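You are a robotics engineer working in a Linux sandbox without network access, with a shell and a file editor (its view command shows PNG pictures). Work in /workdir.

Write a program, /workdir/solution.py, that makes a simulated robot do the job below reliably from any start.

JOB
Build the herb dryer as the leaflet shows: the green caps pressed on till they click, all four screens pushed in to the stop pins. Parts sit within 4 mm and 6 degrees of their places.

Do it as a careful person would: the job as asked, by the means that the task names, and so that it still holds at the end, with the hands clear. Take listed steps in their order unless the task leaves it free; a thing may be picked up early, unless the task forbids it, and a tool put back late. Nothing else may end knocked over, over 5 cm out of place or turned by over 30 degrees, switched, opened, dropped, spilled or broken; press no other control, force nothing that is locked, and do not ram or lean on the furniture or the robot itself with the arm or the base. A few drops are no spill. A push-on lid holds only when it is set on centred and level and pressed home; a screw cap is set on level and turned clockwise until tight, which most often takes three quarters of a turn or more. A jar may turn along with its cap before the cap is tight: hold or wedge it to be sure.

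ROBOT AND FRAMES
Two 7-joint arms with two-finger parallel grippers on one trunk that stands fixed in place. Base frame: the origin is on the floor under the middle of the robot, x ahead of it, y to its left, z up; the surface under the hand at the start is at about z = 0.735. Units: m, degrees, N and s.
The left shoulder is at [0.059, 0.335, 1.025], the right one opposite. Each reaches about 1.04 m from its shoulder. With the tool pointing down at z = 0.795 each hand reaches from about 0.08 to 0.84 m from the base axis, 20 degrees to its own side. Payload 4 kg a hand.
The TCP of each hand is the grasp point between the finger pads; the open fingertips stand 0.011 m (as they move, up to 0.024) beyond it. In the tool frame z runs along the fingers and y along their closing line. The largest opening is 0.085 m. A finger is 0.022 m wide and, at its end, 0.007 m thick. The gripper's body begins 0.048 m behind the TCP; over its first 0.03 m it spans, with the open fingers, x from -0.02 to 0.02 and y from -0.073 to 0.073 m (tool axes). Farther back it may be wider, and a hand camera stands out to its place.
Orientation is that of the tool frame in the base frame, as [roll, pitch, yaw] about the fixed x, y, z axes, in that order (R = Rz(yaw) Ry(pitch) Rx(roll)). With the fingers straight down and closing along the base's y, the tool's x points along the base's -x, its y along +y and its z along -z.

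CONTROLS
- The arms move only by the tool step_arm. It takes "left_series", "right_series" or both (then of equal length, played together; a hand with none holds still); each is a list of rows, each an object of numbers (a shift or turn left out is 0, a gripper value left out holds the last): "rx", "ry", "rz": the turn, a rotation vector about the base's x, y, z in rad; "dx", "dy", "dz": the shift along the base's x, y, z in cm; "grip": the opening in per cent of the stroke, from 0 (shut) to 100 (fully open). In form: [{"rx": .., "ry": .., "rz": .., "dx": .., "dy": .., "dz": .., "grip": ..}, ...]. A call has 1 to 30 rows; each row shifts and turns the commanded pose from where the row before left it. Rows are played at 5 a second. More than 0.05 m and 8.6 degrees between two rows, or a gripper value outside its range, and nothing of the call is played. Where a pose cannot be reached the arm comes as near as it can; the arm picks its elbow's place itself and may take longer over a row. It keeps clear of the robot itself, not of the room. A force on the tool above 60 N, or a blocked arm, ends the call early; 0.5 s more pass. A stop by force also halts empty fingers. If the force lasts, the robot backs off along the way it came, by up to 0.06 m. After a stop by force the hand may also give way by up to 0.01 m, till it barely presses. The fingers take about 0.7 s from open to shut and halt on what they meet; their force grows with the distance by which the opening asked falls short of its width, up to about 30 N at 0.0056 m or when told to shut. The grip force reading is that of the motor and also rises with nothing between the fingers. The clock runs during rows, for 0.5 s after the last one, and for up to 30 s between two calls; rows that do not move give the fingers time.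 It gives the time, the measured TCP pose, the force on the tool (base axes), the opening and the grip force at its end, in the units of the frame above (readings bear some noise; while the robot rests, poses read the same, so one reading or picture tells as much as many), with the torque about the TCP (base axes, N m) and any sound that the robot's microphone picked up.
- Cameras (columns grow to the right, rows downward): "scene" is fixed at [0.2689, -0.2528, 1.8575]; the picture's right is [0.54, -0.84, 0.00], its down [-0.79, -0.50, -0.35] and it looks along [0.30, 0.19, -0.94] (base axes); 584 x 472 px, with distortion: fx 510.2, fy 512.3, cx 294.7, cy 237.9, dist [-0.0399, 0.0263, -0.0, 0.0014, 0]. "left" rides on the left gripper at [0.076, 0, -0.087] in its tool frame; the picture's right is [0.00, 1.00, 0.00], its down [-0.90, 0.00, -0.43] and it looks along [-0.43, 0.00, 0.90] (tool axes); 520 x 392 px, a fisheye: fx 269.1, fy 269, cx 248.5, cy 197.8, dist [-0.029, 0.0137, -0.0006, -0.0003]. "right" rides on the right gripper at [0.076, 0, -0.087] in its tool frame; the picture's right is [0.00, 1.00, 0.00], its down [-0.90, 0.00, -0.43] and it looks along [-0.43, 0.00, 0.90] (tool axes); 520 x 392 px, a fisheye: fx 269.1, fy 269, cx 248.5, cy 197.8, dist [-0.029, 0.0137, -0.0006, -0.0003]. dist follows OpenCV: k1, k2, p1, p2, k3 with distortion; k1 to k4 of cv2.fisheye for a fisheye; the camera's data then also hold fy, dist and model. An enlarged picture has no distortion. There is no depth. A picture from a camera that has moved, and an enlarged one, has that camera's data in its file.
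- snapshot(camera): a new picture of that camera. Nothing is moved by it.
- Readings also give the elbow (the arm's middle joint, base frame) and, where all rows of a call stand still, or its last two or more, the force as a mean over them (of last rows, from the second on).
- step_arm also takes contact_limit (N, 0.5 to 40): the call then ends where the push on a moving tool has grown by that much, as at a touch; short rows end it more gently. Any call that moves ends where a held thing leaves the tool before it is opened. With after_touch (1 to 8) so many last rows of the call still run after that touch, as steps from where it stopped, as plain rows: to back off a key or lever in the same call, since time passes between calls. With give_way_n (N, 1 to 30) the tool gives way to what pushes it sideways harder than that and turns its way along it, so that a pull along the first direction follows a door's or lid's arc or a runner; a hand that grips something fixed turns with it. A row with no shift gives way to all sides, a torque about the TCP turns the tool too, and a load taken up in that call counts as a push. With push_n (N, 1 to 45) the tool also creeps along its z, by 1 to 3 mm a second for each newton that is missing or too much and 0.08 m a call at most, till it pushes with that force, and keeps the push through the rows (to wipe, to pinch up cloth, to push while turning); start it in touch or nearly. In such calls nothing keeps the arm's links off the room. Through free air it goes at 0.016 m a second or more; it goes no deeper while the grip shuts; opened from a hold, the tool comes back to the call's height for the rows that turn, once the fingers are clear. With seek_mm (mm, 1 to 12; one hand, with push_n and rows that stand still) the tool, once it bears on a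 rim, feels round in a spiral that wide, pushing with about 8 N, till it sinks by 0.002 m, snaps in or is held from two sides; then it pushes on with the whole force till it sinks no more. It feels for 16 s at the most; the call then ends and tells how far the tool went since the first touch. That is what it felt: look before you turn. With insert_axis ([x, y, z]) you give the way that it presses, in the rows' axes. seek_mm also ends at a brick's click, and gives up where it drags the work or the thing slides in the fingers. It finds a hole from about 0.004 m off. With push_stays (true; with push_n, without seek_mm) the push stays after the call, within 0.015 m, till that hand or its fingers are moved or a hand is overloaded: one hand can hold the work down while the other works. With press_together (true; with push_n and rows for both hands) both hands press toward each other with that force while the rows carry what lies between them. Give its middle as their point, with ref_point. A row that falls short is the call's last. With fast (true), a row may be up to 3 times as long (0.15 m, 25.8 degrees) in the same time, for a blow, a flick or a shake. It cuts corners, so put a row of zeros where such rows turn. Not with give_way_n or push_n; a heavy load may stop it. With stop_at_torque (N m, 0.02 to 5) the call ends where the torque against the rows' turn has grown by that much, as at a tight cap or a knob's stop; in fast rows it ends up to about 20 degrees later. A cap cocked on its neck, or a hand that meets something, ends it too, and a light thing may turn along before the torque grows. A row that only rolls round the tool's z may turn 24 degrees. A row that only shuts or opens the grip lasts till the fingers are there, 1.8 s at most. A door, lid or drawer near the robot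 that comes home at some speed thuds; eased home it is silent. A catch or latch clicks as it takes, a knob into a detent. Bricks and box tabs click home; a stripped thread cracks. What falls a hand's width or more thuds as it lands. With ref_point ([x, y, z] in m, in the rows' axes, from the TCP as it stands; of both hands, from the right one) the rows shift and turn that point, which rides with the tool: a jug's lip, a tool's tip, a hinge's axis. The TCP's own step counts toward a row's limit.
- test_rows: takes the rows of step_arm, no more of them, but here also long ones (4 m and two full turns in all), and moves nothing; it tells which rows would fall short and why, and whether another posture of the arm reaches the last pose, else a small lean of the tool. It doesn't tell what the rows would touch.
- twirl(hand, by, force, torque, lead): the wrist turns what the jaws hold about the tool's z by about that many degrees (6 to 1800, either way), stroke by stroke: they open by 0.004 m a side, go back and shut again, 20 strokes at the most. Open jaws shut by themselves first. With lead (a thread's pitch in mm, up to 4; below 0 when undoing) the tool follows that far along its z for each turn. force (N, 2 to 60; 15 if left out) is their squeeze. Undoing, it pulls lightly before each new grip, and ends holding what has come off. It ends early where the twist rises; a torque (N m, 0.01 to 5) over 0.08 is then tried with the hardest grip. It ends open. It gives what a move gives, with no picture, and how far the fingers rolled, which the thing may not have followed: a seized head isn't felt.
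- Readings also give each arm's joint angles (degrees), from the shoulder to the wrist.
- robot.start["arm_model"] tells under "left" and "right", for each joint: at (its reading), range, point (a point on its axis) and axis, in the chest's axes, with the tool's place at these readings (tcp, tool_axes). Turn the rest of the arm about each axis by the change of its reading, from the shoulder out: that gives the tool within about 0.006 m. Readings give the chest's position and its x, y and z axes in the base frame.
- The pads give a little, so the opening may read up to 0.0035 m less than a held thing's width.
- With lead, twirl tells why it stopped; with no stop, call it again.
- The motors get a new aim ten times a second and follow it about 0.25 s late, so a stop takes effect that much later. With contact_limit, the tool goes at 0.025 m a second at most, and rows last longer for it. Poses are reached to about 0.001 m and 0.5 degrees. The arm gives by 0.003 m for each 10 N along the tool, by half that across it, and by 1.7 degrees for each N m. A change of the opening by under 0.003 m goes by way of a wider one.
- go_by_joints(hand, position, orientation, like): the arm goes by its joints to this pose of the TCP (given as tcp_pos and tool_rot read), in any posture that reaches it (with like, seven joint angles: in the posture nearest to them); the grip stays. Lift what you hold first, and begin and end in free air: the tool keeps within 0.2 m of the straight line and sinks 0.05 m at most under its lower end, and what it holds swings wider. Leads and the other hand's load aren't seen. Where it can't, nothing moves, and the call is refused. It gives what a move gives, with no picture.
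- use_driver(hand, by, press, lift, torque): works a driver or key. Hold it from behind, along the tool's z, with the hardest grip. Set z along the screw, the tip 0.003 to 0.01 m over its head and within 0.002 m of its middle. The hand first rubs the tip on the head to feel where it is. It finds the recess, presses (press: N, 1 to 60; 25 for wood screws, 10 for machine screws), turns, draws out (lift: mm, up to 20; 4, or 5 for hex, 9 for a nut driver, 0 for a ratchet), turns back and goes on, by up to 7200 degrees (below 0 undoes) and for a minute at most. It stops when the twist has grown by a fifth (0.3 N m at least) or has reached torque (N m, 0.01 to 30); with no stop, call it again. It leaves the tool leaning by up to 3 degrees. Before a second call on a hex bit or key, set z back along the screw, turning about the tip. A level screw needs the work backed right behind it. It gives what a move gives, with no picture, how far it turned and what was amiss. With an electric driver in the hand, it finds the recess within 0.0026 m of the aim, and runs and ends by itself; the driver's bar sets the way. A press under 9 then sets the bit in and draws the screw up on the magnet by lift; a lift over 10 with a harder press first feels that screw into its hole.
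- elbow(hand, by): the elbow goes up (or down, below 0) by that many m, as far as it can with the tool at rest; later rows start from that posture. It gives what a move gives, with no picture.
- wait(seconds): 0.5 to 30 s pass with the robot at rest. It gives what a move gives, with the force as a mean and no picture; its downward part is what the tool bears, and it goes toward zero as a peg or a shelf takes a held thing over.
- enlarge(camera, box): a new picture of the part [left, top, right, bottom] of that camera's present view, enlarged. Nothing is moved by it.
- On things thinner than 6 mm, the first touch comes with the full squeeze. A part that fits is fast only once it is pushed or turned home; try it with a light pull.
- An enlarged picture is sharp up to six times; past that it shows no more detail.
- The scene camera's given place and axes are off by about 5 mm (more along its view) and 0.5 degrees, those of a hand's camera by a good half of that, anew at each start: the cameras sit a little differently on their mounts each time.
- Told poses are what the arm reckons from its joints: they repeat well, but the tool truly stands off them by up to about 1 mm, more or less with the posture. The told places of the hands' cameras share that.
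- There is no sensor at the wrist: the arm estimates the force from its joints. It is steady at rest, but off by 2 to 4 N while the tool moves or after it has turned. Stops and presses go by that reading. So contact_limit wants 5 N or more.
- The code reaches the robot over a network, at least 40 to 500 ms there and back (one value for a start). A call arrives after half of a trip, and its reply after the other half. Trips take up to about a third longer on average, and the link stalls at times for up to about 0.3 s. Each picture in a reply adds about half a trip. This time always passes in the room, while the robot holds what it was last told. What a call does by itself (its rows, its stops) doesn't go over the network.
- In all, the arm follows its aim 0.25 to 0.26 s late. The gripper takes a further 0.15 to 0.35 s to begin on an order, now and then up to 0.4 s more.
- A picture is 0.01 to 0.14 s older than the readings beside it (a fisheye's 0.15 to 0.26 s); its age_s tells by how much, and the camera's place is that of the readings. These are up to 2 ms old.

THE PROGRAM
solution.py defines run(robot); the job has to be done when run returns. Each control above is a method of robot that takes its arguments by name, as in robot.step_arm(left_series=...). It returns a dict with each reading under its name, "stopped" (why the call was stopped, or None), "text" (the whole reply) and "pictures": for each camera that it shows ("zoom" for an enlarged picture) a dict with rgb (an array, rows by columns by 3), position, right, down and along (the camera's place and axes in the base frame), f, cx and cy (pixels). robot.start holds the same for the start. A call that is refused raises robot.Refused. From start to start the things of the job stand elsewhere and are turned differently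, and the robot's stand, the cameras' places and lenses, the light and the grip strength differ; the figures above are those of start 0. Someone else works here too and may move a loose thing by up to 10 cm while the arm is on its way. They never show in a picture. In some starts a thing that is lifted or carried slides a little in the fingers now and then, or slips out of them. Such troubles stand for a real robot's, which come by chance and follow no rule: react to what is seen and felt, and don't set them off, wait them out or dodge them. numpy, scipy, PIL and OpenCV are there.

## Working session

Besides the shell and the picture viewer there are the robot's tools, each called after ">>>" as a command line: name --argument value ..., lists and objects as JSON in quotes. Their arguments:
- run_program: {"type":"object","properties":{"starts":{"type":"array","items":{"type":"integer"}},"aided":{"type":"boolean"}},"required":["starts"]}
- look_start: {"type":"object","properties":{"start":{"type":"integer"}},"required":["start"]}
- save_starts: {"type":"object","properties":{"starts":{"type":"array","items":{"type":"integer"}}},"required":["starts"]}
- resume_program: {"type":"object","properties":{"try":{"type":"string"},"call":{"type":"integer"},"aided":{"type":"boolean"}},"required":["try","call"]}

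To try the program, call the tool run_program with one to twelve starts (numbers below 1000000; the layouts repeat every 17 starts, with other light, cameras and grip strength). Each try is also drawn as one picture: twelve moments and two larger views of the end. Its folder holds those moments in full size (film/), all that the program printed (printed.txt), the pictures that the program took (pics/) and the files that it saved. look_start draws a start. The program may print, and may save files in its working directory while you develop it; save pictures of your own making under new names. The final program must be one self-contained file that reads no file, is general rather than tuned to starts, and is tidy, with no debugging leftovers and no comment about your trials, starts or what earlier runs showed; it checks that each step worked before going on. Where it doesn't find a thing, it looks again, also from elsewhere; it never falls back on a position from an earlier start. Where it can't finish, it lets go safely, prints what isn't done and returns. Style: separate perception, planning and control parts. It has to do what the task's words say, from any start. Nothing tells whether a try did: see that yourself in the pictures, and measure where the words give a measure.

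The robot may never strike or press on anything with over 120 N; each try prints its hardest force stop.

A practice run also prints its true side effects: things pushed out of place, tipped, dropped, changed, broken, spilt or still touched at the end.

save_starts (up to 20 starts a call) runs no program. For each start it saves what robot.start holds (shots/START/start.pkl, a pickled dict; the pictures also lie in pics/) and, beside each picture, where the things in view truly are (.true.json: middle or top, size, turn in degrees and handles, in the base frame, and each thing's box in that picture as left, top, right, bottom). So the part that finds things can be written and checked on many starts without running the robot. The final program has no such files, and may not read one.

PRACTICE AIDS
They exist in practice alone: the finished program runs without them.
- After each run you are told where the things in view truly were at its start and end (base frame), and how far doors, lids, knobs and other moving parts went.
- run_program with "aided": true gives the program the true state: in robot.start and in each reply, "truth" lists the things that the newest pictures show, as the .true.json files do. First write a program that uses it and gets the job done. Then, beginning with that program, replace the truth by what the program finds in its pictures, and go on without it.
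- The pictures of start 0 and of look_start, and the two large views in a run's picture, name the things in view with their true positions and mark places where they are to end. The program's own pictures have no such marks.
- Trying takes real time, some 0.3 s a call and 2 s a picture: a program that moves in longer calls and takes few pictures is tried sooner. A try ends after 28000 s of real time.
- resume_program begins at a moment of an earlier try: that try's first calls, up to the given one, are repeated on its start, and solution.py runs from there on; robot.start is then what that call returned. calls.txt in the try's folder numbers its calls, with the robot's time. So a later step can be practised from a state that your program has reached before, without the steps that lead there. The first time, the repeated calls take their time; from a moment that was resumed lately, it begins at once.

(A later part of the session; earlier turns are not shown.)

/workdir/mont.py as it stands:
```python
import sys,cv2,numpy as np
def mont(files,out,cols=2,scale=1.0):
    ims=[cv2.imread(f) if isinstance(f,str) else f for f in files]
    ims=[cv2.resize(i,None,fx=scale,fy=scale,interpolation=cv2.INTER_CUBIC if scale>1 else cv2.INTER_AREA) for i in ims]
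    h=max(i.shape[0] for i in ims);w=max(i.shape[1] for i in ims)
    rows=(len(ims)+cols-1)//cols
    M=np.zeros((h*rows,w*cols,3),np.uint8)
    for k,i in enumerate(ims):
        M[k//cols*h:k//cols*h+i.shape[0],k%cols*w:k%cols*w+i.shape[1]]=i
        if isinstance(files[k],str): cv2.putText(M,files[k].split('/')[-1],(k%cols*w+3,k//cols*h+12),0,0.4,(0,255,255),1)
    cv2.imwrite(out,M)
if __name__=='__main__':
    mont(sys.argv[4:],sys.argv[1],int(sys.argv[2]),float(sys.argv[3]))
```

View /workdir/runs/024_start67/film.png

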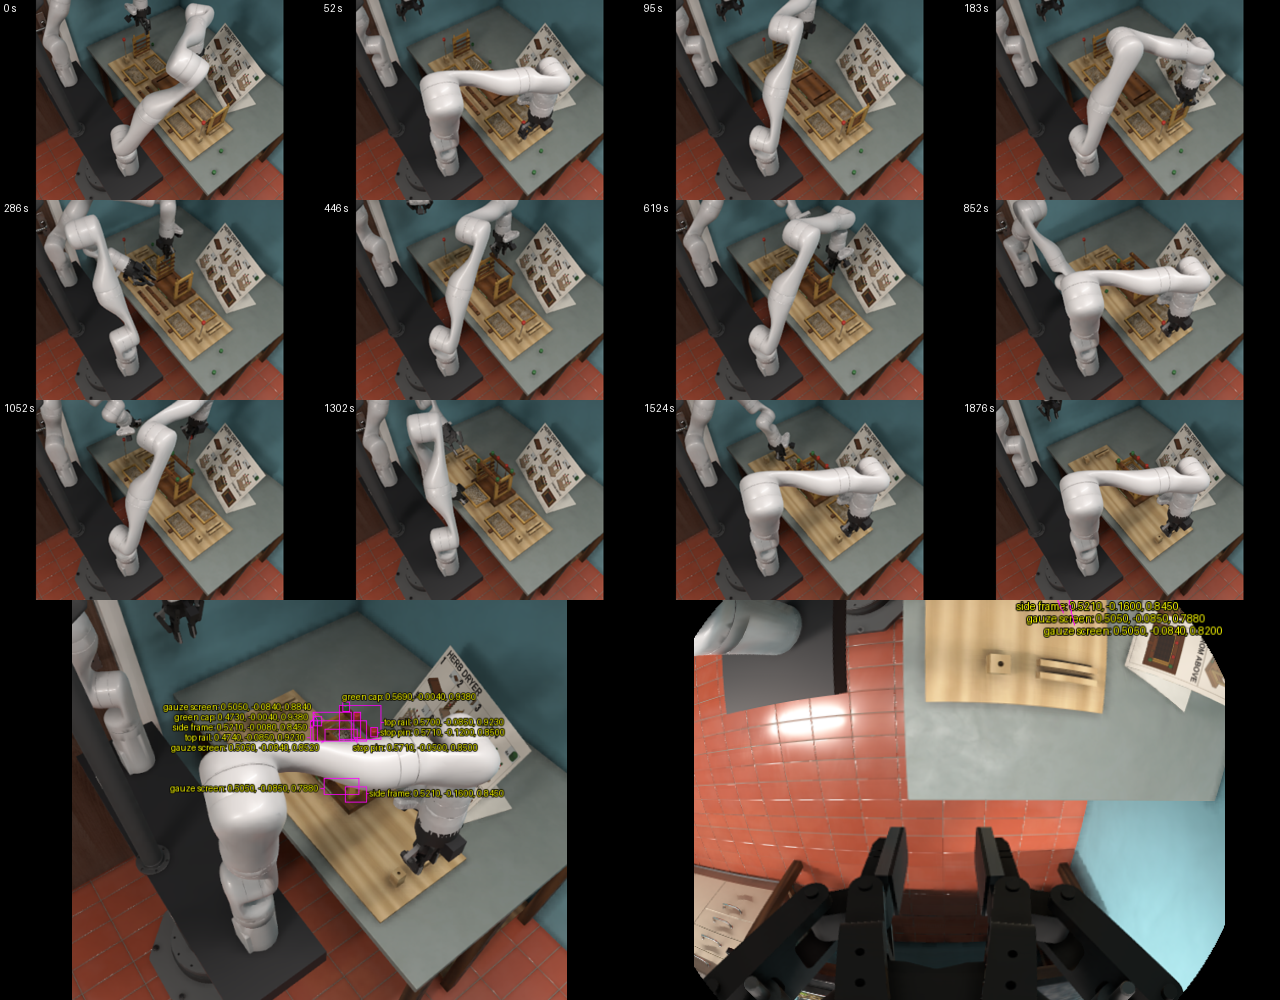

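```bash
cd /workdir && python3 mont.py /tmp/o.png 3 0.8 $(ls runs/024_start67/pics/*.png | sort -V | tail -6 | head -3) $(ls runs/024_start63/pics/*.png | sort -V | tail -3); for s in 63 64 66 72; do echo == $s; sed -n '/CHECK_ASS/,/FIT_PART/p' runs/024_start$s/log.txt | grep -E "fit #|->" | cut -c1-150 | sed 's/^\[[^]]*\] *//' | awk '{ $1="";print}' | sed 's/([-0-9. ]*)([-0-9. ]*) d/ d/' ; done
```

```text
== 63
 #822 compound s0.55  d(1.4 -0.9 0.0)(-0.0 0.0 0.1)
 #823 compound s0.55  d(1.4 -0.9 0.0)(-0.0 0.0 0.1)
 -> 0.55 (577.6 16.7 768.8)(0.0 0.0 -2.9)
 #824 base s0.73  d(-1.0 -0.1 -1.6)(-0.1 0.0 0.1)
 #825 base s0.72  d(-2.5 -0.4 -0.5)(-0.3 0.4 0.2)
 #826 base s0.79  d(-0.2 -1.1 0.3)(0.0 0.0 0.0)
 #827 base s0.79  d(-6.1 -0.5 -2.5)(-0.2 0.8 -0.1)
 #828 base s0.79  d(-0.6 -0.0 -0.1)(-0.1 -0.0 0.1)
 #829 base s0.84  d(-0.8 -0.2 0.9)(-0.8 0.1 0.1)
 -> (0.8 -0.0 1.4) (0.2 1.0 -0.3) (0.6 -0.1 0.1)
 #830 side frame s0.80  d(-0.6 -0.1 1.2)(-0.2 0.0 0.3)
 #831 side frame s0.73  d(0.0 1.0 0.1)(-0.2 -0.3 -0.2)
 #832 top rail s0.86  d(0.6 -0.5 1.1)(-0.1 0.0 -0.1)
 #833 top rail s0.77  d(-0.3 -0.5 1.8)(-0.1 -0.5 -0.0)
 #834 green cap s0.94  d(-0.7 0.1 1.6)(0.1 -0.0 -0.1)
 #835 green cap s0.87  d(0.1 -0.1 0.6)(0.1 -0.1 0.0)
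 #836 green cap s0.93  d(-0.5 -0.9 2.3)(1.4 -0.7 0.0)
 #837 green cap s0.74  d(0.1 0.3 -0.0)(0.5 -0.0 -0.1)
 #838 stop pin s0.87  d(0.8 -1.0 1.3)(0.0 0.0 -0.0)
 #839 stop pin s0.76  d(1.3 0.7 1.1)(0.1 0.2 0.0)
 #840 screen s0.73  d(-1.1 0.7 2.6)(-1.2 0.3 -0.7)
 #841 screen s0.82  d(-2.4 2.4 1.6)(-0.1 -0.2 0.3)
 #842 screen s0.77  d(-0.4 2.3 1.8)(-0.4 -0.2 0.6)
 #843 screen s0.78  d(1.5 -1.0 1.5)(-0.0 0.4 -0.2)
== 64
 #1126 compound s0.43  d(0.1 1.1 0.0)(0.0 -0.0 0.5)
 #1127 compound s0.43  d(-0.5 1.1 0.0)(0.0 -0.0 0.1)
 -> 0.43 (520.3 65.8 769.7)(-0.0 -0.0 -0.1)
 #1128 base s0.75  d(0.9 -1.3 0.4)(-0.1 -0.0 -0.0)
 #1129 base s0.78  d(-0.7 -2.0 1.6)(-0.7 0.3 -0.3)
 #1130 base s0.91  d(1.4 0.7 0.4)(0.0 -0.0 -0.0)
 #1131 base s0.91  d(1.6 0.7 -0.0)(0.0 -0.2 -0.0)
 #1132 base s0.91  d(-0.7 2.0 -1.1)(-0.0 -0.0 -0.0)
 #1133 base s0.90  d(-0.9 1.6 -2.1)(-0.1 -0.1 -0.0)
 -> (-0.8 1.0 -0.4) (-1.2 -0.2 -0.5) (0.6 -1.8 1.0)
 #1134 side frame s0.76  d(0.8 -0.7 -0.4)(-0.1 0.3 -0.2)
 #1135 side frame s0.64  d(1.0 -0.6 1.4)(-0.3 0.1 0.3)
 #1136 top rail s0.80  d(-0.9 -2.1 0.9)(0.1 2.8 0.1)
 #1137 top rail s0.76  d(-1.7 -0.1 0.4)(0.4 0.4 0.1)
 #1138 green cap s0.89  d(-1.3 -1.0 -0.2)(-0.3 0.1 0.0)
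 #1139 green cap s0.75  d(-0.1 -0.8 0.8)(-0.1 0.7 -0.0)
 #1140 green cap s0.64  d(-0.9 -2.1 1.0)(0.2 0.0 -0.0)
 #1141 green cap s0.64  d(-0.1 0.9 0.1)(0.0 0.1 0.0)
 #1142 stop pin s0.91  d(1.7 -0.8 -1.7)(0.3 -0.1 0.0)
 #1143 stop pin s0.72  d(1.1 0.4 0.8)(0.2 -0.3 0.0)
 #1144 screen s0.78  d(0.9 -1.5 1.5)(0.5 0.6 0.1)
 #1145 screen s0.79  d(1.1 -0.2 0.9)(-0.2 0.4 0.1)
 #1146 screen s0.80  d(0.8 0.3 1.0)(-0.3 0.5 0.1)
 #1147 screen s0.75  d(0.7 1.5 0.5)(-0.1 0.7 -0.2)
== 66
 #856 compound s0.60  d(1.3 0.0 0.1)(-0.0 0.1 0.2)
 #857 compound s0.59  d(1.3 0.0 0.1)(-0.0 0.1 0.2)
 -> 0.60 (571.8 -34.4 769.3)(0.0 0.0 0.1)
 #858 base s0.83  d(-1.3 -0.7 -0.6)(0.0 -0.0 -0.1)
 #859 base s0.82  d(-1.5 -0.6 -0.2)(0.2 0.1 -0.1)
 #860 base s0.83  d(-1.6 0.1 -0.6)(0.0 0.0 -0.3)
 #861 base s0.82  d(-1.5 -0.1 -0.3)(-0.0 -0.2 -0.5)
 #862 base s0.80  d(-0.1 -0.3 -0.7)(0.2 -0.0 -0.2)
 #863 base s0.78  d(-0.4 -0.4 -0.4)(0.2 -0.1 -0.3)
 -> (1.1 0.7 0.5) (1.4 -0.0 0.5) (0.1 0.6 0.6)
 #864 side frame s0.79  d(-0.5 0.4 0.9)(-0.4 0.4 -0.2)
 #865 side frame s0.83  d(0.2 0.5 0.9)(0.0 0.2 -0.1)
 #866 top rail s0.82  d(1.2 -0.4 0.7)(0.1 -0.1 0.0)
 #867 top rail s0.84  d(-1.1 0.6 1.5)(0.0 -0.4 -0.2)
 #868 green cap s0.93  d(-0.2 0.5 0.8)(0.5 0.3 -0.0)
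 #869 green cap s0.94  d(-0.3 0.0 1.1)(0.1 0.2 0.0)
 #870 green cap s0.89  d(-0.4 0.2 0.7)(0.4 0.1 -0.0)
 #871 green cap s0.89  d(0.0 1.2 1.0)(0.0 -0.0 -0.0)
 #872 stop pin s0.89  d(1.0 0.9 0.7)(-0.1 0.2 -0.0)
 #873 stop pin s0.86  d(1.0 1.0 0.8)(0.5 0.5 -0.0)
 #874 screen s0.74  d(0.8 0.0 0.6)(-0.5 1.0 -1.1)
 #875 screen s0.77  d(1.3 0.8 1.6)(-0.1 -0.3 -0.3)
 #876 screen s0.73  d(0.8 0.2 1.2)(-0.2 0.4 -0.5)
 #877 screen s0.78  d(1.2 1.8 1.4)(-0.2 0.1 -0.1)
== 72
 #793 compound s0.53  d(1.1 -0.6 0.1)(-0.0 0.0 0.0)
 #794 compound s0.54  d(1.1 -0.6 0.1)(-0.0 0.0 0.1)
 -> 0.54 (621.9 -85.2 769.3)(0.0 0.0 -0.1)
 #795 base s0.87  d(-0.8 0.2 -0.6)(0.0 -0.0 -0.1)
 #796 base s0.87  d(-0.7 0.1 -0.6)(0.1 -0.0 -0.1)
 #797 base s0.73  d(-1.1 0.7 0.1)(-0.0 -0.0 -0.0)
 #798 base s0.73  d(-0.9 0.9 0.1)(-0.2 -0.3 -0.1)
 #799 base s0.79  d(-0.1 0.1 -0.4)(0.0 -0.0 -0.0)
 #800 base s0.80  d(-0.4 0.1 -0.1)(-0.0 -0.1 -0.0)
 -> (0.7 -0.1 0.5) (1.0 -0.7 -0.1) (0.1 -0.0 0.4)
 #801 side frame s0.73  d(-0.5 -0.2 0.8)(0.2 0.2 0.2)
 #802 side frame s0.71  d(0.7 0.2 0.2)(0.4 0.3 0.4)
 #803 top rail s0.86  d(0.9 0.1 -0.6)(0.2 -1.0 0.4)
 #804 top rail s0.80  d(0.5 0.3 0.6)(0.4 2.0 0.1)
 #805 green cap s0.91  d(-0.2 -0.6 1.4)(0.1 0.2 -0.0)
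 #806 green cap s0.85  d(0.7 0.5 -0.1)(0.4 0.1 -0.0)
 #807 green cap s0.87  d(0.4 -1.4 1.6)(0.3 -0.1 0.1)
 #808 green cap s0.93  d(0.8 0.9 -0.2)(0.8 -0.2 -0.0)
 #809 stop pin s0.81  d(1.3 -0.2 0.5)(0.0 0.0 -0.0)
 #810 stop pin s0.76  d(1.0 -0.2 0.1)(0.0 -0.0 0.0)
 #811 screen s0.73  d(0.8 0.6 1.8)(0.2 -0.3 -0.0)
 #812 screen s0.76  d(0.9 -0.2 1.1)(0.2 0.8 0.1)
 #813 screen s0.60  d(1.0 2.1 0.5)(0.0 1.7 -0.2)
 #814 screen s0.76  d(1.3 0.7 1.4)(0.1 -0.0 0.2)
```

View /tmp/o.png

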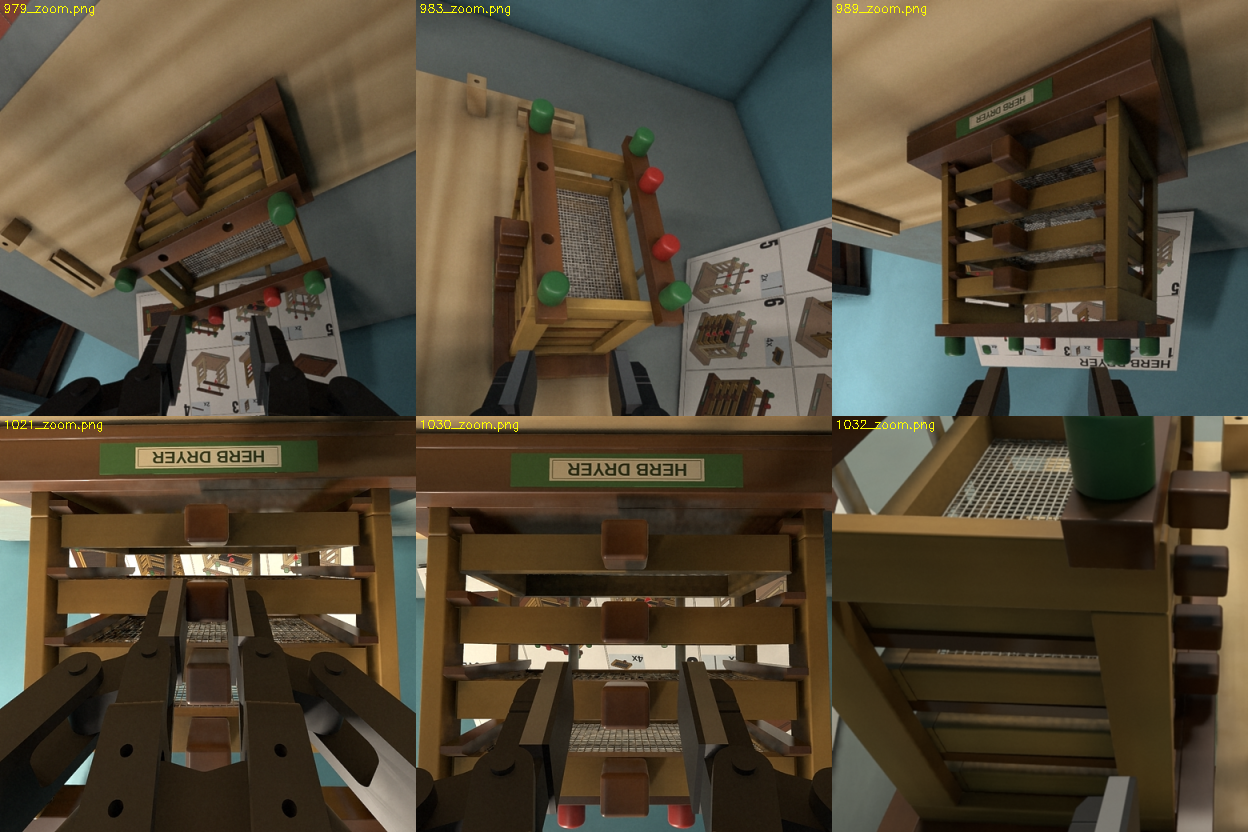

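```bash
cd /workdir && wc -l src/* && cat build.sh && diff -r src /tmp/src_024 && echo same
```

```text
   427 src/a_geometry.py
   275 src/b_fit.py
   374 src/c_find.py
    91 src/d_kin.py
   408 src/e_plan.py
   167 src/f_arm.py
   238 src/g_steps.py
   547 src/h_job.py
  2527 total
#!/bin/bash
cd /workdir
if [ "$1" = final ]; then cat src/*.py > solution.py; else
(cat src/*.py; echo; echo "DEV_MAX=${1:-99}"; echo "DEV_WRAPS=[n for n in 'pick lay_down insert confirm free_hands check_assembly press_home'.split() if hasattr(Job,n)]"; cat devlog.py $2) > solution.py; fi
python3 -m py_compile solution.py && wc -l solution.py
same
```

```bash
cd /workdir && cat src/h_job.py
```

```text
def unlike(views, target, degrees):
    """A penalty for directions that lie within so many degrees of an earlier view."""
    return lambda directions: sum(
        np.maximum(degrees - angle_between(directions, view.eye - target), 0) / 3 for view in views)


class Job:
    ATTEMPTS = 7
    LOOKOUTS = [(-0.09, 0.13), (-0.05, 0.44), (-0.09, -0.13), (-0.05, -0.44)]
    FURTHER_LOOKOUTS = [(0.15, -0.3), (-0.16, -0.28), (0.12, 0.0), (0.15, 0.3), (-0.16, 0.28)]
    NUDGES = [(0, 0)] * 3 + [(0, 0.6), (0, -0.6), (0, 0), (1, 0), (-1, 0), (0, 1.2), (0, -1.2)]

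    def __init__(self, robot):
        self.arms = [Arm(robot, hand) for hand in HANDS]
        self.arms[0].other, self.arms[1].other = reversed(self.arms)
        self.parked = set()
        self.place = self.planner = self.origin = None
        self.steps, self.unheard_snaps = [], 0

    def run(self):
        self.get_bearings()
        self.steps = assembly_steps(self.place.base)
        self.assemble(survey_first=True)
        self.check_assembly()
        self.assemble(survey_first=False)

    def assemble(self, survey_first):
        """Works through the open steps. After a setback it looks over the whole table again."""
        while steps := self.open_steps():
            step = max(steps, key=lambda step: any(map(step.is_entered, self.place.loose)))
            try:
                if survey_first:
                    self.free_hands()
                    self.survey(steps)
                    survey_first = False
                else:
                    self.fit_part(step)
                    self.secure_caps()
            except Setback as setback:
                print(f"{step.name}: {setback}")
                step.setbacks, survey_first = step.setbacks + 1, True
                if step.setbacks >= self.ATTEMPTS:
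                    raise Setback(f"the {step.name} could not be fitted") from None

    def open_steps(self):
        """The steps that may be done now: the next one, or those of all caps that are still off."""
        steps = [step for step in self.steps if step.part is None]
        return [step for step in steps if step is steps[0] or step.shape is steps[0].shape is CAP]

    def check_assembly(self):
        """Looks over the finished dryer and reopens the steps whose parts seem to have moved."""
        views = self.inspect_dryer()
        self.place.line_up([[view] for view in views], [self.place.base],
                           apply(self.place.base.pose, DRYER.middle), [])
        for step in [step for step in self.steps if not self.looks_seated(step, views)]:
            self.reopen(step)

    def looks_seated(self, step, views):
        part = Body(step.shape, step.part.pose)
        return (self.place.refit(part, [part.pose], views, leeway(2, 1), part.middle)
                and step.is_seated(part))

    def reopen(self, step):
        if step.part:
            self.place.fitted.remove(step.part)
            self.place.loose.append(step.part)
            step.part = None

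    def stand_clear(self):
        """Empties the hands and takes them away from the work."""
        for action in [self.free_hands] + [functools.partial(self.park, arm) for arm in self.arms]:
            try:
                if self.planner:
                    action()
            except Setback as setback:
                print(f"While standing clear: {setback}")

    # ---- getting about

    def swing(self, arm, goal):
        """Takes the arm to a posture by a free path; by another one if the robot refuses it."""
        for tries_left in reversed(range(4)):
            try:
                for posture in self.planner.route(arm, goal):
                    arm.swing_to(posture)
                return
            except Refusal:
                if not tries_left or arm.kinematics.is_refused(goal):
                    raise

    def park(self, arm):
        """Takes the arm out of the way; the other one first if that hems it in."""
        if arm not in self.parked:
            try:
                self.swing(arm, self.planner.parking[arm])
            except Blocked:
                for one in (arm.other, arm):
                    self.swing(one, self.planner.parking[one])
            self.parked.add(arm)

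    def travel(self, arm, goal):
        self.park(arm.other)
        self.parked.discard(arm)
        self.swing(arm, goal)

    def arm_for(self, point):
        """The arm on the point's side; near the middle, the one that is already at work."""
        return min(self.arms, key=lambda arm: abs(arm.kinematics.shoulder[1] - point[1])
                   + 0.2 * (arm in self.parked))

    # ---- looking

    def get_bearings(self):
        """Finds the base, calibrates both cameras on it and makes the arms agree on its place."""
        self.set_base(self.find_base())
        poses = []
        for arm in self.arms:
            poses.append(self.calibrate(arm))
            self.set_base(stepped(poses[0], step_between(poses[0], poses[-1]) / 2))
        for arm, pose in zip(self.arms, poses):
            arm.bias = shift(*self.place.base.pose[:3, 3] - pose[:3, 3])

    def set_base(self, pose):
        self.place = Workplace(pose)
        self.planner = Planner(self.place, self.arms)

    def find_base(self):
        for rise in range(3):
            for arm in self.arms:
                if rise:
                    arm.slide_to(shift(-0.05, 0, 0.05) @ arm.pose)
                view = arm.wide_view() if rise else arm.view_of(arm.first_picture)
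                if (pose := find_base(view, TABLE_HEIGHT)) is not None:
                    return pose
        raise Setback("the dryer's base is nowhere to be seen")

    def calibrate(self, arm):
        """Looks at the base from several sides to find how the camera sits on the hand."""
        base, views = self.place.base, []
        top, others = apply(base.pose, BASE.segments[:12, 0]), self.place.bodies(but=base)

        def dislike(directions, tools):
            turns = [angle_between(tools[:, :3, 0], view.hand.pose[:3, 0]) for view in views]
            slant = (12, 38, 25, 38)[len(views) % 4]
            return (np.abs(angle_between(directions, UP) - slant) / 8
                    + unlike(views, base.middle, 35)(directions)
                    + sum(np.maximum(75 - turned, 0) / 12 for turned in turns))

        while len(views) < 10:
            self.travel(arm, self.planner.viewpoint(arm, top, 0.28, dislike, base))
            views += arm.close_views(top)
            if len(views) >= 4 and (found := calibrate_camera(base, views, others)):
                arm.mount, pose = found
                return pose
        raise Setback(f"the {arm.hand} camera does not show the base clearly")

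    def survey(self, steps):
        """Looks over the table, from more places if need be, and finds the dryer and all loose
        parts, also those that the steps may have left in it."""
        views = []
        for lookouts in (self.LOOKOUTS, self.FURTHER_LOOKOUTS):
            spots = apply(self.place.board.top, np.c_[lookouts, [0] * len(lookouts)])
            for spot in sorted(spots, key=lambda spot: self.arm_for(spot) in self.parked):
                views.append(self.overlook(self.arm_for(spot), spot))
            if not self.place.leaflet:
                self.place.find_leaflet(views)
            if self.place.find_dryer(views):
                self.inspect_dryer()
            guesses = sum((step.stages_of_entry() for step in steps), self.place.parts_in_holders())
            self.place.find_loose_parts(views, guesses, thorough=lookouts is self.FURTHER_LOOKOUTS)
            if self.place.leaflet and not self.place.missing():
                return

    def overlook(self, arm, spot):
        def dislike(directions, tools):
            return (angle_between(directions, np.array([-0.15, 0, 1])) / 8
                    + angle_between(tools[:, :3, 0], np.array([-1, 0, 0])) / 30)

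        self.travel(arm, self.planner.viewpoint(arm, spot[None] + 0.2 * UP, 0.22, dislike))
        if arm.gap < 0.08:
            arm.set_gap(0.085)
        return arm.wide_view()

    def look_closely(self, part, points, views, wish, slant):
        """One more close view of a part, unlike the earlier ones, at about that slant to `wish`."""
        arm = self.arm_for(part.middle)

        def dislike(directions, _):
            return (np.abs(angle_between(directions, wish) - slant) / 15
                    + unlike(views, part.middle, 1.2 * slant + 10)(directions))

        distance = 0.18 + 0.8 * part.shape.radius
        self.travel(arm, self.planner.viewpoint(arm, points, distance, dislike, part))
        return [*views, *arm.close_views(points)]

    def inspect_dryer(self):
        """Measures where the dryer stands. Gives the views."""
        views, dryer = [], Body(DRYER, self.place.base.pose)
        for _ in range(3):
            views = self.look_closely(dryer, dryer.surface, views, np.array([-1, 0, 0.8]), 30)
        self.place.follow_dryer(views, 0)
        return views

    def inspect_loose(self, part):
        views = []
        for _ in range(2):
            views = self.look_closely(part, part.surface, views, UP, 22)
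        found = self.place.measure_loose(part, views)
        if found and part.shape is CAP and abs(part.pose[2, 2]) < 0.8:
            if mouth_evidence(part, views, self.place.bodies(part)) < 0.5:
                end = -np.sign(part.pose[0, 2]) * part.pose[:3, 2]
                views = self.look_closely(part, part.surface, views, end + 0.8 * UP, 0)
                found = self.place.measure_loose(part, views)
        if not found:
            raise Setback(f"the {part.shape.name} is not where it was")

    def inspect(self, part, step):
        """Measures a part that is not yet fitted, in the dryer or wherever it lies."""
        if step.is_entered(part):
            views, wish = [], step.direction + 0.6 * UP
            for _ in range(3):
                views = self.look_closely(part, self.with_margin(part), views, wish, 40)
            if self.measure_entered(part, step, [[view] for view in views]):
                return
        self.inspect_loose(part)

    @staticmethod
    def with_margin(part):
        return np.vstack([part.surface, ring(*part.middle - 0.01 * UP, 0.035, 8)])

    def measure_entered(self, part, step, outlooks, hands=()):
        """Measures a part, which may have slid home, against its guides. Tells whether two
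        outlooks or more show both."""
        mark = apply(part.pose, step.mark)
        trims = self.place.line_up(outlooks, step.guides, mark, list(hands))
        outlooks = [views for views, trim in zip(outlooks, trims) if trim is not None]
        guesses = [part.pose, part.nearest_twin(step.seat())]
        return len(outlooks) > 1 and bool(
            self.place.refit(part, guesses, sum(outlooks, []), leeway(2, 1), mark, hands))

    def measure_load(self, arm, outlooks=None, point=None):
        """Finds how the part sits in the hand; without outlooks, by the hand's own camera."""
        part = arm.load
        if outlooks is None:
            outlooks, point = [arm.close_views(part.surface)], arm.pose[:3, 3]
        fit = fit_held(part, arm.trim @ arm.pose, arm.hold, outlooks,
                       [arm.body, *self.place.bodies(part)], point)
        if not (fit.support > 0.5 if len(outlooks) > 1 else is_exact(part.shape, fit)):
            raise Setback(f"the {part.shape.name} does not sit in the fingers as it should")
        part.pose = fit.pose

    # ---- handling

    def fit_part(self, step):
        """Moves a part, as often as it takes, till it is known to sit in a place of its kind."""
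        part = self.choose_part(step)
        for _ in range(6):
            self.inspect(part, step)
            if step.is_seated(part):
                self.accept(part, step)
            else:
                self.advance(part, step)
            if part in self.place.fitted + step.misfits:
                return
        raise Setback(f"the {part.shape.name} does not come to sit in its place")

    def accept(self, part, step):
        part.pose, step.part = step.resting_pose(part), part
        self.place.loose.remove(part)
        self.place.fitted.append(part)

    def advance(self, part, step):
        """Makes one move with a part: to its seat, or to where a better grasp can take it."""
        if step.is_entered(part):
            goal = Station(self.planner, part, part.pose, -step.offset(part))
            move = self.planner.transfer(goal, goal, self.planner.holds(part.shape))
            if move is None:
                raise Setback(f"no hand gets at the {part.shape.name}")
            self.origin = None
            self.pick(part, move, np.zeros(3))
        else:
            upright = part.shape in IN_HOLDERS and part.pose[2, 2] > 0.9
            source = Station(self.planner, part, part.pose, UP * (0.07 if upright else 0.045))
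            goal = self.seat_station(part, step)
            move = self.planner.next_transfer(part, source, goal)
            self.origin = source
            self.pick(part, move, source.way)
            self.travel(move.arm, move.place.away)
        if move.station is not goal:
            self.lay_down(move.arm, move.place)
        elif part.shape is CAP:
            self.leave_cap(move.arm, step, move.place)
        else:
            self.leave_part(move.arm, step, move.place)

    def seat_station(self, part, step):
        short = max(step.end, 0)
        return Station(self.planner, part, step.before_seat(short),
                       step.way - short * step.direction)

    def choose_part(self, step):
        """The part that is easiest to bring to the seat, from the seat's own side if possible."""
        def effort(part):
            needed = step_between(part.pose, part.nearest_twin(step.seat()))
            tries = sum(norm(spot - part.middle) < 15 * MM for spot in step.tried_spots)
            return (not step.is_entered(part), norm(needed[:3] + step.way) + 0.2 * norm(needed[3:])
                    + 0.15 * tries + 0.35 * np.sign(step.side * needed[1]))

        parts = [part for part in self.place.loose
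                 if part.shape is step.shape and part not in step.misfits]
        if not parts:
            step.misfits.clear()
            raise Setback(f"no {step.shape.name} that fits is in sight")
        part = min(parts, key=effort)
        step.tried_spots.append(part.middle)
        return part

    def pick(self, part, move, way):
        arm = move.arm
        part.pose = move.pick.pose
        self.planner.tried_tools.append(part.pose @ move.grasp.pose)
        self.park(arm.other)
        arm.set_gap(move.pick.opening)
        self.travel(arm, move.pick.outside)
        views = arm.close_views(part.surface)
        fit = self.place.refit(part, [part.pose], views, Workplace.FLAT, part.middle)
        if not (fit and is_exact(part.shape, fit)):
            raise Setback(f"the {part.shape.name} is not where it was")
        tool = part.pose @ move.grasp.pose
        if not (arm.feel_to(tool @ shift(z=-0.6 * APPROACH), pace=6 * MM)
                and arm.feel_to(tool, pace=4 * MM)):
            arm.slide_to(tool @ shift(z=-APPROACH))
            raise Setback(f"the hand met something on its way to the {part.shape.name}")
        arm.grab(part, move.grasp.width)
        arm.slide_to(shift(*way) @ tool, pace=6 * MM)
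        self.measure_load(arm)

    def lay_down(self, arm, reach):
        self.measure_load(arm)
        arm.feel_to(arm.tool_for(reach.pose))
        arm.let_go(reach.opening)

    def free_hands(self):
        for arm in self.arms:
            if arm.load and not any(self.set_down(arm, *one) for one in self.refuges(arm.load)):
                raise Setback("there is no place to lay a part down")

    def refuges(self, part):
        """Where a part that is in the way can go, and how far short of that it may touch down: back
        where it came from, or else as low over the board as may be."""
        origins = [self.origin] if self.origin else []
        yield origins, 12 * MM
        for height in (0, 0.008, 0.02, 0.04, 0.065):
            yield self.planner.stages(part, height), np.inf
        yield origins, np.inf

    def set_down(self, arm, stations, shortfall):
        """Leaves the load at the handiest of the stations. Tells whether it could."""
        grasp = arm.grasp()
        reaches = filter(None, (station.reach(arm, grasp, arm.joints) for station in stations))
        if reach := min(reaches, key=lambda reach: reach.cost, default=None):
            self.travel(arm, reach.away)
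            above, down = arm.pose, arm.tool_for(reach.pose)
            arm.feel_to(shift(z=above[2, 3] - down[2, 3]) @ down)
            if arm.feel_to(down) or arm.way_to(down) < shortfall:
                arm.let_go(reach.opening)
            else:
                arm.slide_to(above)
        return not arm.load

    # ---- fitting

    def post_watcher(self, arm, step, reach):
        """Has the other hand look down at the gates from aside, across the direction in which the
        holding hand's camera is blind to long edges; from a new place if it is watching them
        already. Gives the arms that watch them."""
        points = np.vstack([step.surroundings(gate, (6 * MM, 6 * MM, 0)) for gate in step.gates()])
        own, former = ((one.pose @ CAMERA)[:3, 3] - points.mean(0) for one in (arm, arm.other))
        top, watching = points[np.argmax(points[:, 2])], arm.other not in self.parked
        blind = unit(own - own @ step.direction * step.direction) * (step.shape is not CAP)

        def dislike(directions, tools):
            return (np.maximum(np.abs(angle_between(directions, own) - 90) - 20, 0) / 6
                    + np.maximum(angle_between((tools @ CAMERA)[:, :3, 3] - top, UP) - 75, 0) / 2
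                    + watching * np.maximum(45 - angle_between(directions, former), 0) / 4
                    + 8 * (directions @ blind) ** 2)

        try:
            posture = self.planner.viewpoint(arm.other, points, 0.25, dislike, arm.load,
                                             [reach.outside, reach.inside, reach.away])
            self.parked.discard(arm.other)
            self.swing(arm.other, posture)
        except Setback:
            return [arm]
        return [arm, arm.other]

    def sight(self, watchers, step, gate, line_up=True):
        """Measures the held part and what it goes into, in the same pictures."""
        arm = watchers[0]
        wide, near = (step.surroundings(gate, radius * MM) for radius in (40, 14))
        for one in watchers if line_up else ():
            one.trim = LEVEL
        outlooks = [one.close_views(np.vstack([arm.load.surface, wide]), near) for one in watchers]
        opening = apply(step.held_at(gate.distance), gate.lead).mean(0)
        if line_up:
            trims = self.place.line_up(outlooks, gate.guides, opening, [arm.body])
            for one, trim in zip(watchers, trims):
                one.trim = LEVEL if trim is None else trim
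        elif step.shape is SCREEN:
            pushed = [(0, 0), (0.7 * step.probe, 0)]
            if self.place.follow_dryer(sum(outlooks, []), 2.5, pushed, [arm.body]) < 0.35:
                raise Setback("the dryer is not where it was")
        self.measure_load(arm, outlooks, opening)

    def pass_gate(self, watchers, step, gate, nudge):
        """Lines the held part up before an opening and puts it in a little. Tells if it went in."""
        arm = watchers[0]
        for _ in range(3):
            self.sight(watchers, step, gate)
            waiting = step.held_at(gate.distance + step.standoff)
            if arm.load.is_near(waiting, 3, 1.5):
                break
            arm.feel_to(arm.tool_for(waiting))
        aside = shift(*np.array(nudge) * MM)
        arm.feel_to(arm.tool_for(aside @ step.held_at(gate.distance + 3 * MM)), pace=4 * MM)
        before = arm.pose
        inside = aside @ step.held_at(gate.distance - step.probe)
        arm.feel_to(arm.tool_for(inside), pace=step.probe / 5)
        self.sight(watchers, step, gate, line_up=False)
        if step.distance_left(arm.load, gate) < gate.distance - 0.55 * step.probe:
            return True
        arm.slide_to(shift(*(step.standoff - 3 * MM) * step.direction) @ before, pace=4 * MM)
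        return False

    def insert(self, arm, step, reach):
        """Takes the held part through its gates to the seat. Gives the arms that watch it."""
        start = arm.pose
        try:
            watchers = self.post_watcher(arm, step, reach)
            ahead = [gate for gate in step.gates()
                     if step.distance_left(arm.load, gate) > gate.distance - 3 * MM]
            for number, gate in enumerate(ahead):
                if number:
                    arm.feel_to(arm.tool_for(step.held_at(gate.distance + step.standoff)), 5 * MM)
                for misses, nudge in enumerate(self.NUDGES):
                    if misses in (2, 5):
                        watchers = self.post_watcher(arm, step, reach)
                    if self.pass_gate(watchers, step, gate, nudge):
                        break
                else:
                    raise Setback(f"the {step.shape.name} does not go in")
            arm.feel_to(arm.tool_for(step.held_at(max(step.end, 4 * MM))), pace=4 * MM)
            arm.feel_to(arm.tool_for(step.held_at(step.end)), pace=MM)
        except Setback:
            back = (start[:3, 3] - arm.pose[:3, 3]) @ step.direction
            arm.feel_to(shift(*back * step.direction) @ arm.pose, limit=15)
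            raise
        return watchers

    def leave_part(self, arm, step, reach):
        part, watchers = arm.load, self.insert(arm, step, reach)
        arm.let_go(reach.opening)
        outlooks = [one.close_views(self.with_margin(part)) for one in watchers]
        if self.measure_entered(part, step, outlooks, [arm.body]) and step.is_seated(part):
            self.accept(part, step)

    def leave_cap(self, arm, step, reach):
        """A cap does not snap onto every dowel, so it is tried on one after the other."""
        cap = arm.load
        while not self.snap_on(arm, step, reach):
            step.misfits.append(cap)
            arm.slide_to(arm.tool_for(shift(*step.way) @ step.seat()), pace=5 * MM)
            others = [(one, self.seat_station(cap, one).reach(arm, arm.grasp(), arm.joints))
                      for one in self.open_steps() if cap not in one.misfits]
            step, reach = min(((one, reach) for one, reach in others if reach),
                              key=lambda entry: norm(entry[0].offset(cap)), default=(None, None))
            if step is None:
                return self.free_hands()
            self.travel(arm, reach.away)
        step.snapped = True
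        arm.let_go(reach.opening)
        self.accept(cap, step)

    def snap_on(self, arm, step, reach):
        """Presses the held cap onto a dowel. Tells whether it clicked or else is fast, so that
        the frame comes along on a light pull."""
        snaps, frame = self.heard("snap"), step.frame.part
        watchers = self.insert(arm, step, reach)
        for pulls_left in (2, 1, 0):
            if self.heard("snap") == snaps:
                arm.slide_to(arm.tool_for(step.held_at(-9 * MM)), limit=16, pace=1.5 * MM)
            if self.heard("snap") > snaps or not pulls_left:
                self.unheard_snaps += self.heard("snap") == snaps
                return True
            arm.slide_to(shift(z=7 * MM) @ arm.pose, pace=3 * MM)
            views = sum((one.close_views(frame.surface) for one in watchers), [])
            low, high = (fit_body(Body(FRAME, shift(z=rise) @ frame.pose), views,
                                  [arm.body, *self.place.bodies(frame)], leeway(1, 0.5)).support
                         for rise in (0, 6 * MM))
            if low > high - 0.05:
                return False

    def secure_caps(self):
        """Once a cap was heard to pop, presses on the caps, the latest first, till one clicks."""
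        steps = [step for step in self.steps if step.shape is CAP and step.snapped]
        for part in reversed(self.place.fitted):
            if part.shape is CAP and self.fast_caps() < len(steps):
                self.press_home(part)
        if self.fast_caps() < len(steps):
            self.unheard_snaps -= self.fast_caps()
            for step in steps:
                step.snapped = False
                self.reopen(step)
            raise Setback("a cap has come loose")

    def press_home(self, cap):
        station = Station(self.planner, cap, cap.pose, 0.03 * UP)
        holds = [(arm, press, 0) for arm in self.arms for press in presses()]
        if move := self.planner.transfer(station, station, holds):
            arm, tool, snaps = move.arm, move.pick.pose @ move.grasp.pose, self.heard("snap")
            self.travel(arm, move.pick.away)
            arm.set_gap(0)
            for force in (12, 22):
                if self.heard("snap") == snaps:
                    arm.slide_to(shift(z=3 * MM) @ tool, pace=5 * MM)
                    arm.slide_to(shift(z=-force * MM) @ tool, limit=force, pace=1.5 * MM)
            arm.slide_to(shift(*station.way) @ tool)

    def heard(self, sound):
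        return sum(arm.sounds.count(sound) for arm in self.arms)

    def fast_caps(self):
        return self.heard("snap") + self.unheard_snaps - self.heard("pop")


def run(robot):
    job = Job(robot)
    try:
        job.run()
        outcome = "The herb dryer is built."
    except Setback as setback:
        left = ", ".join(step.name for step in job.steps if step.part is None) or "everything"
        outcome = f"Stopped because {setback}. Not done: {left}."
    job.stand_clear()
    print(outcome)
```

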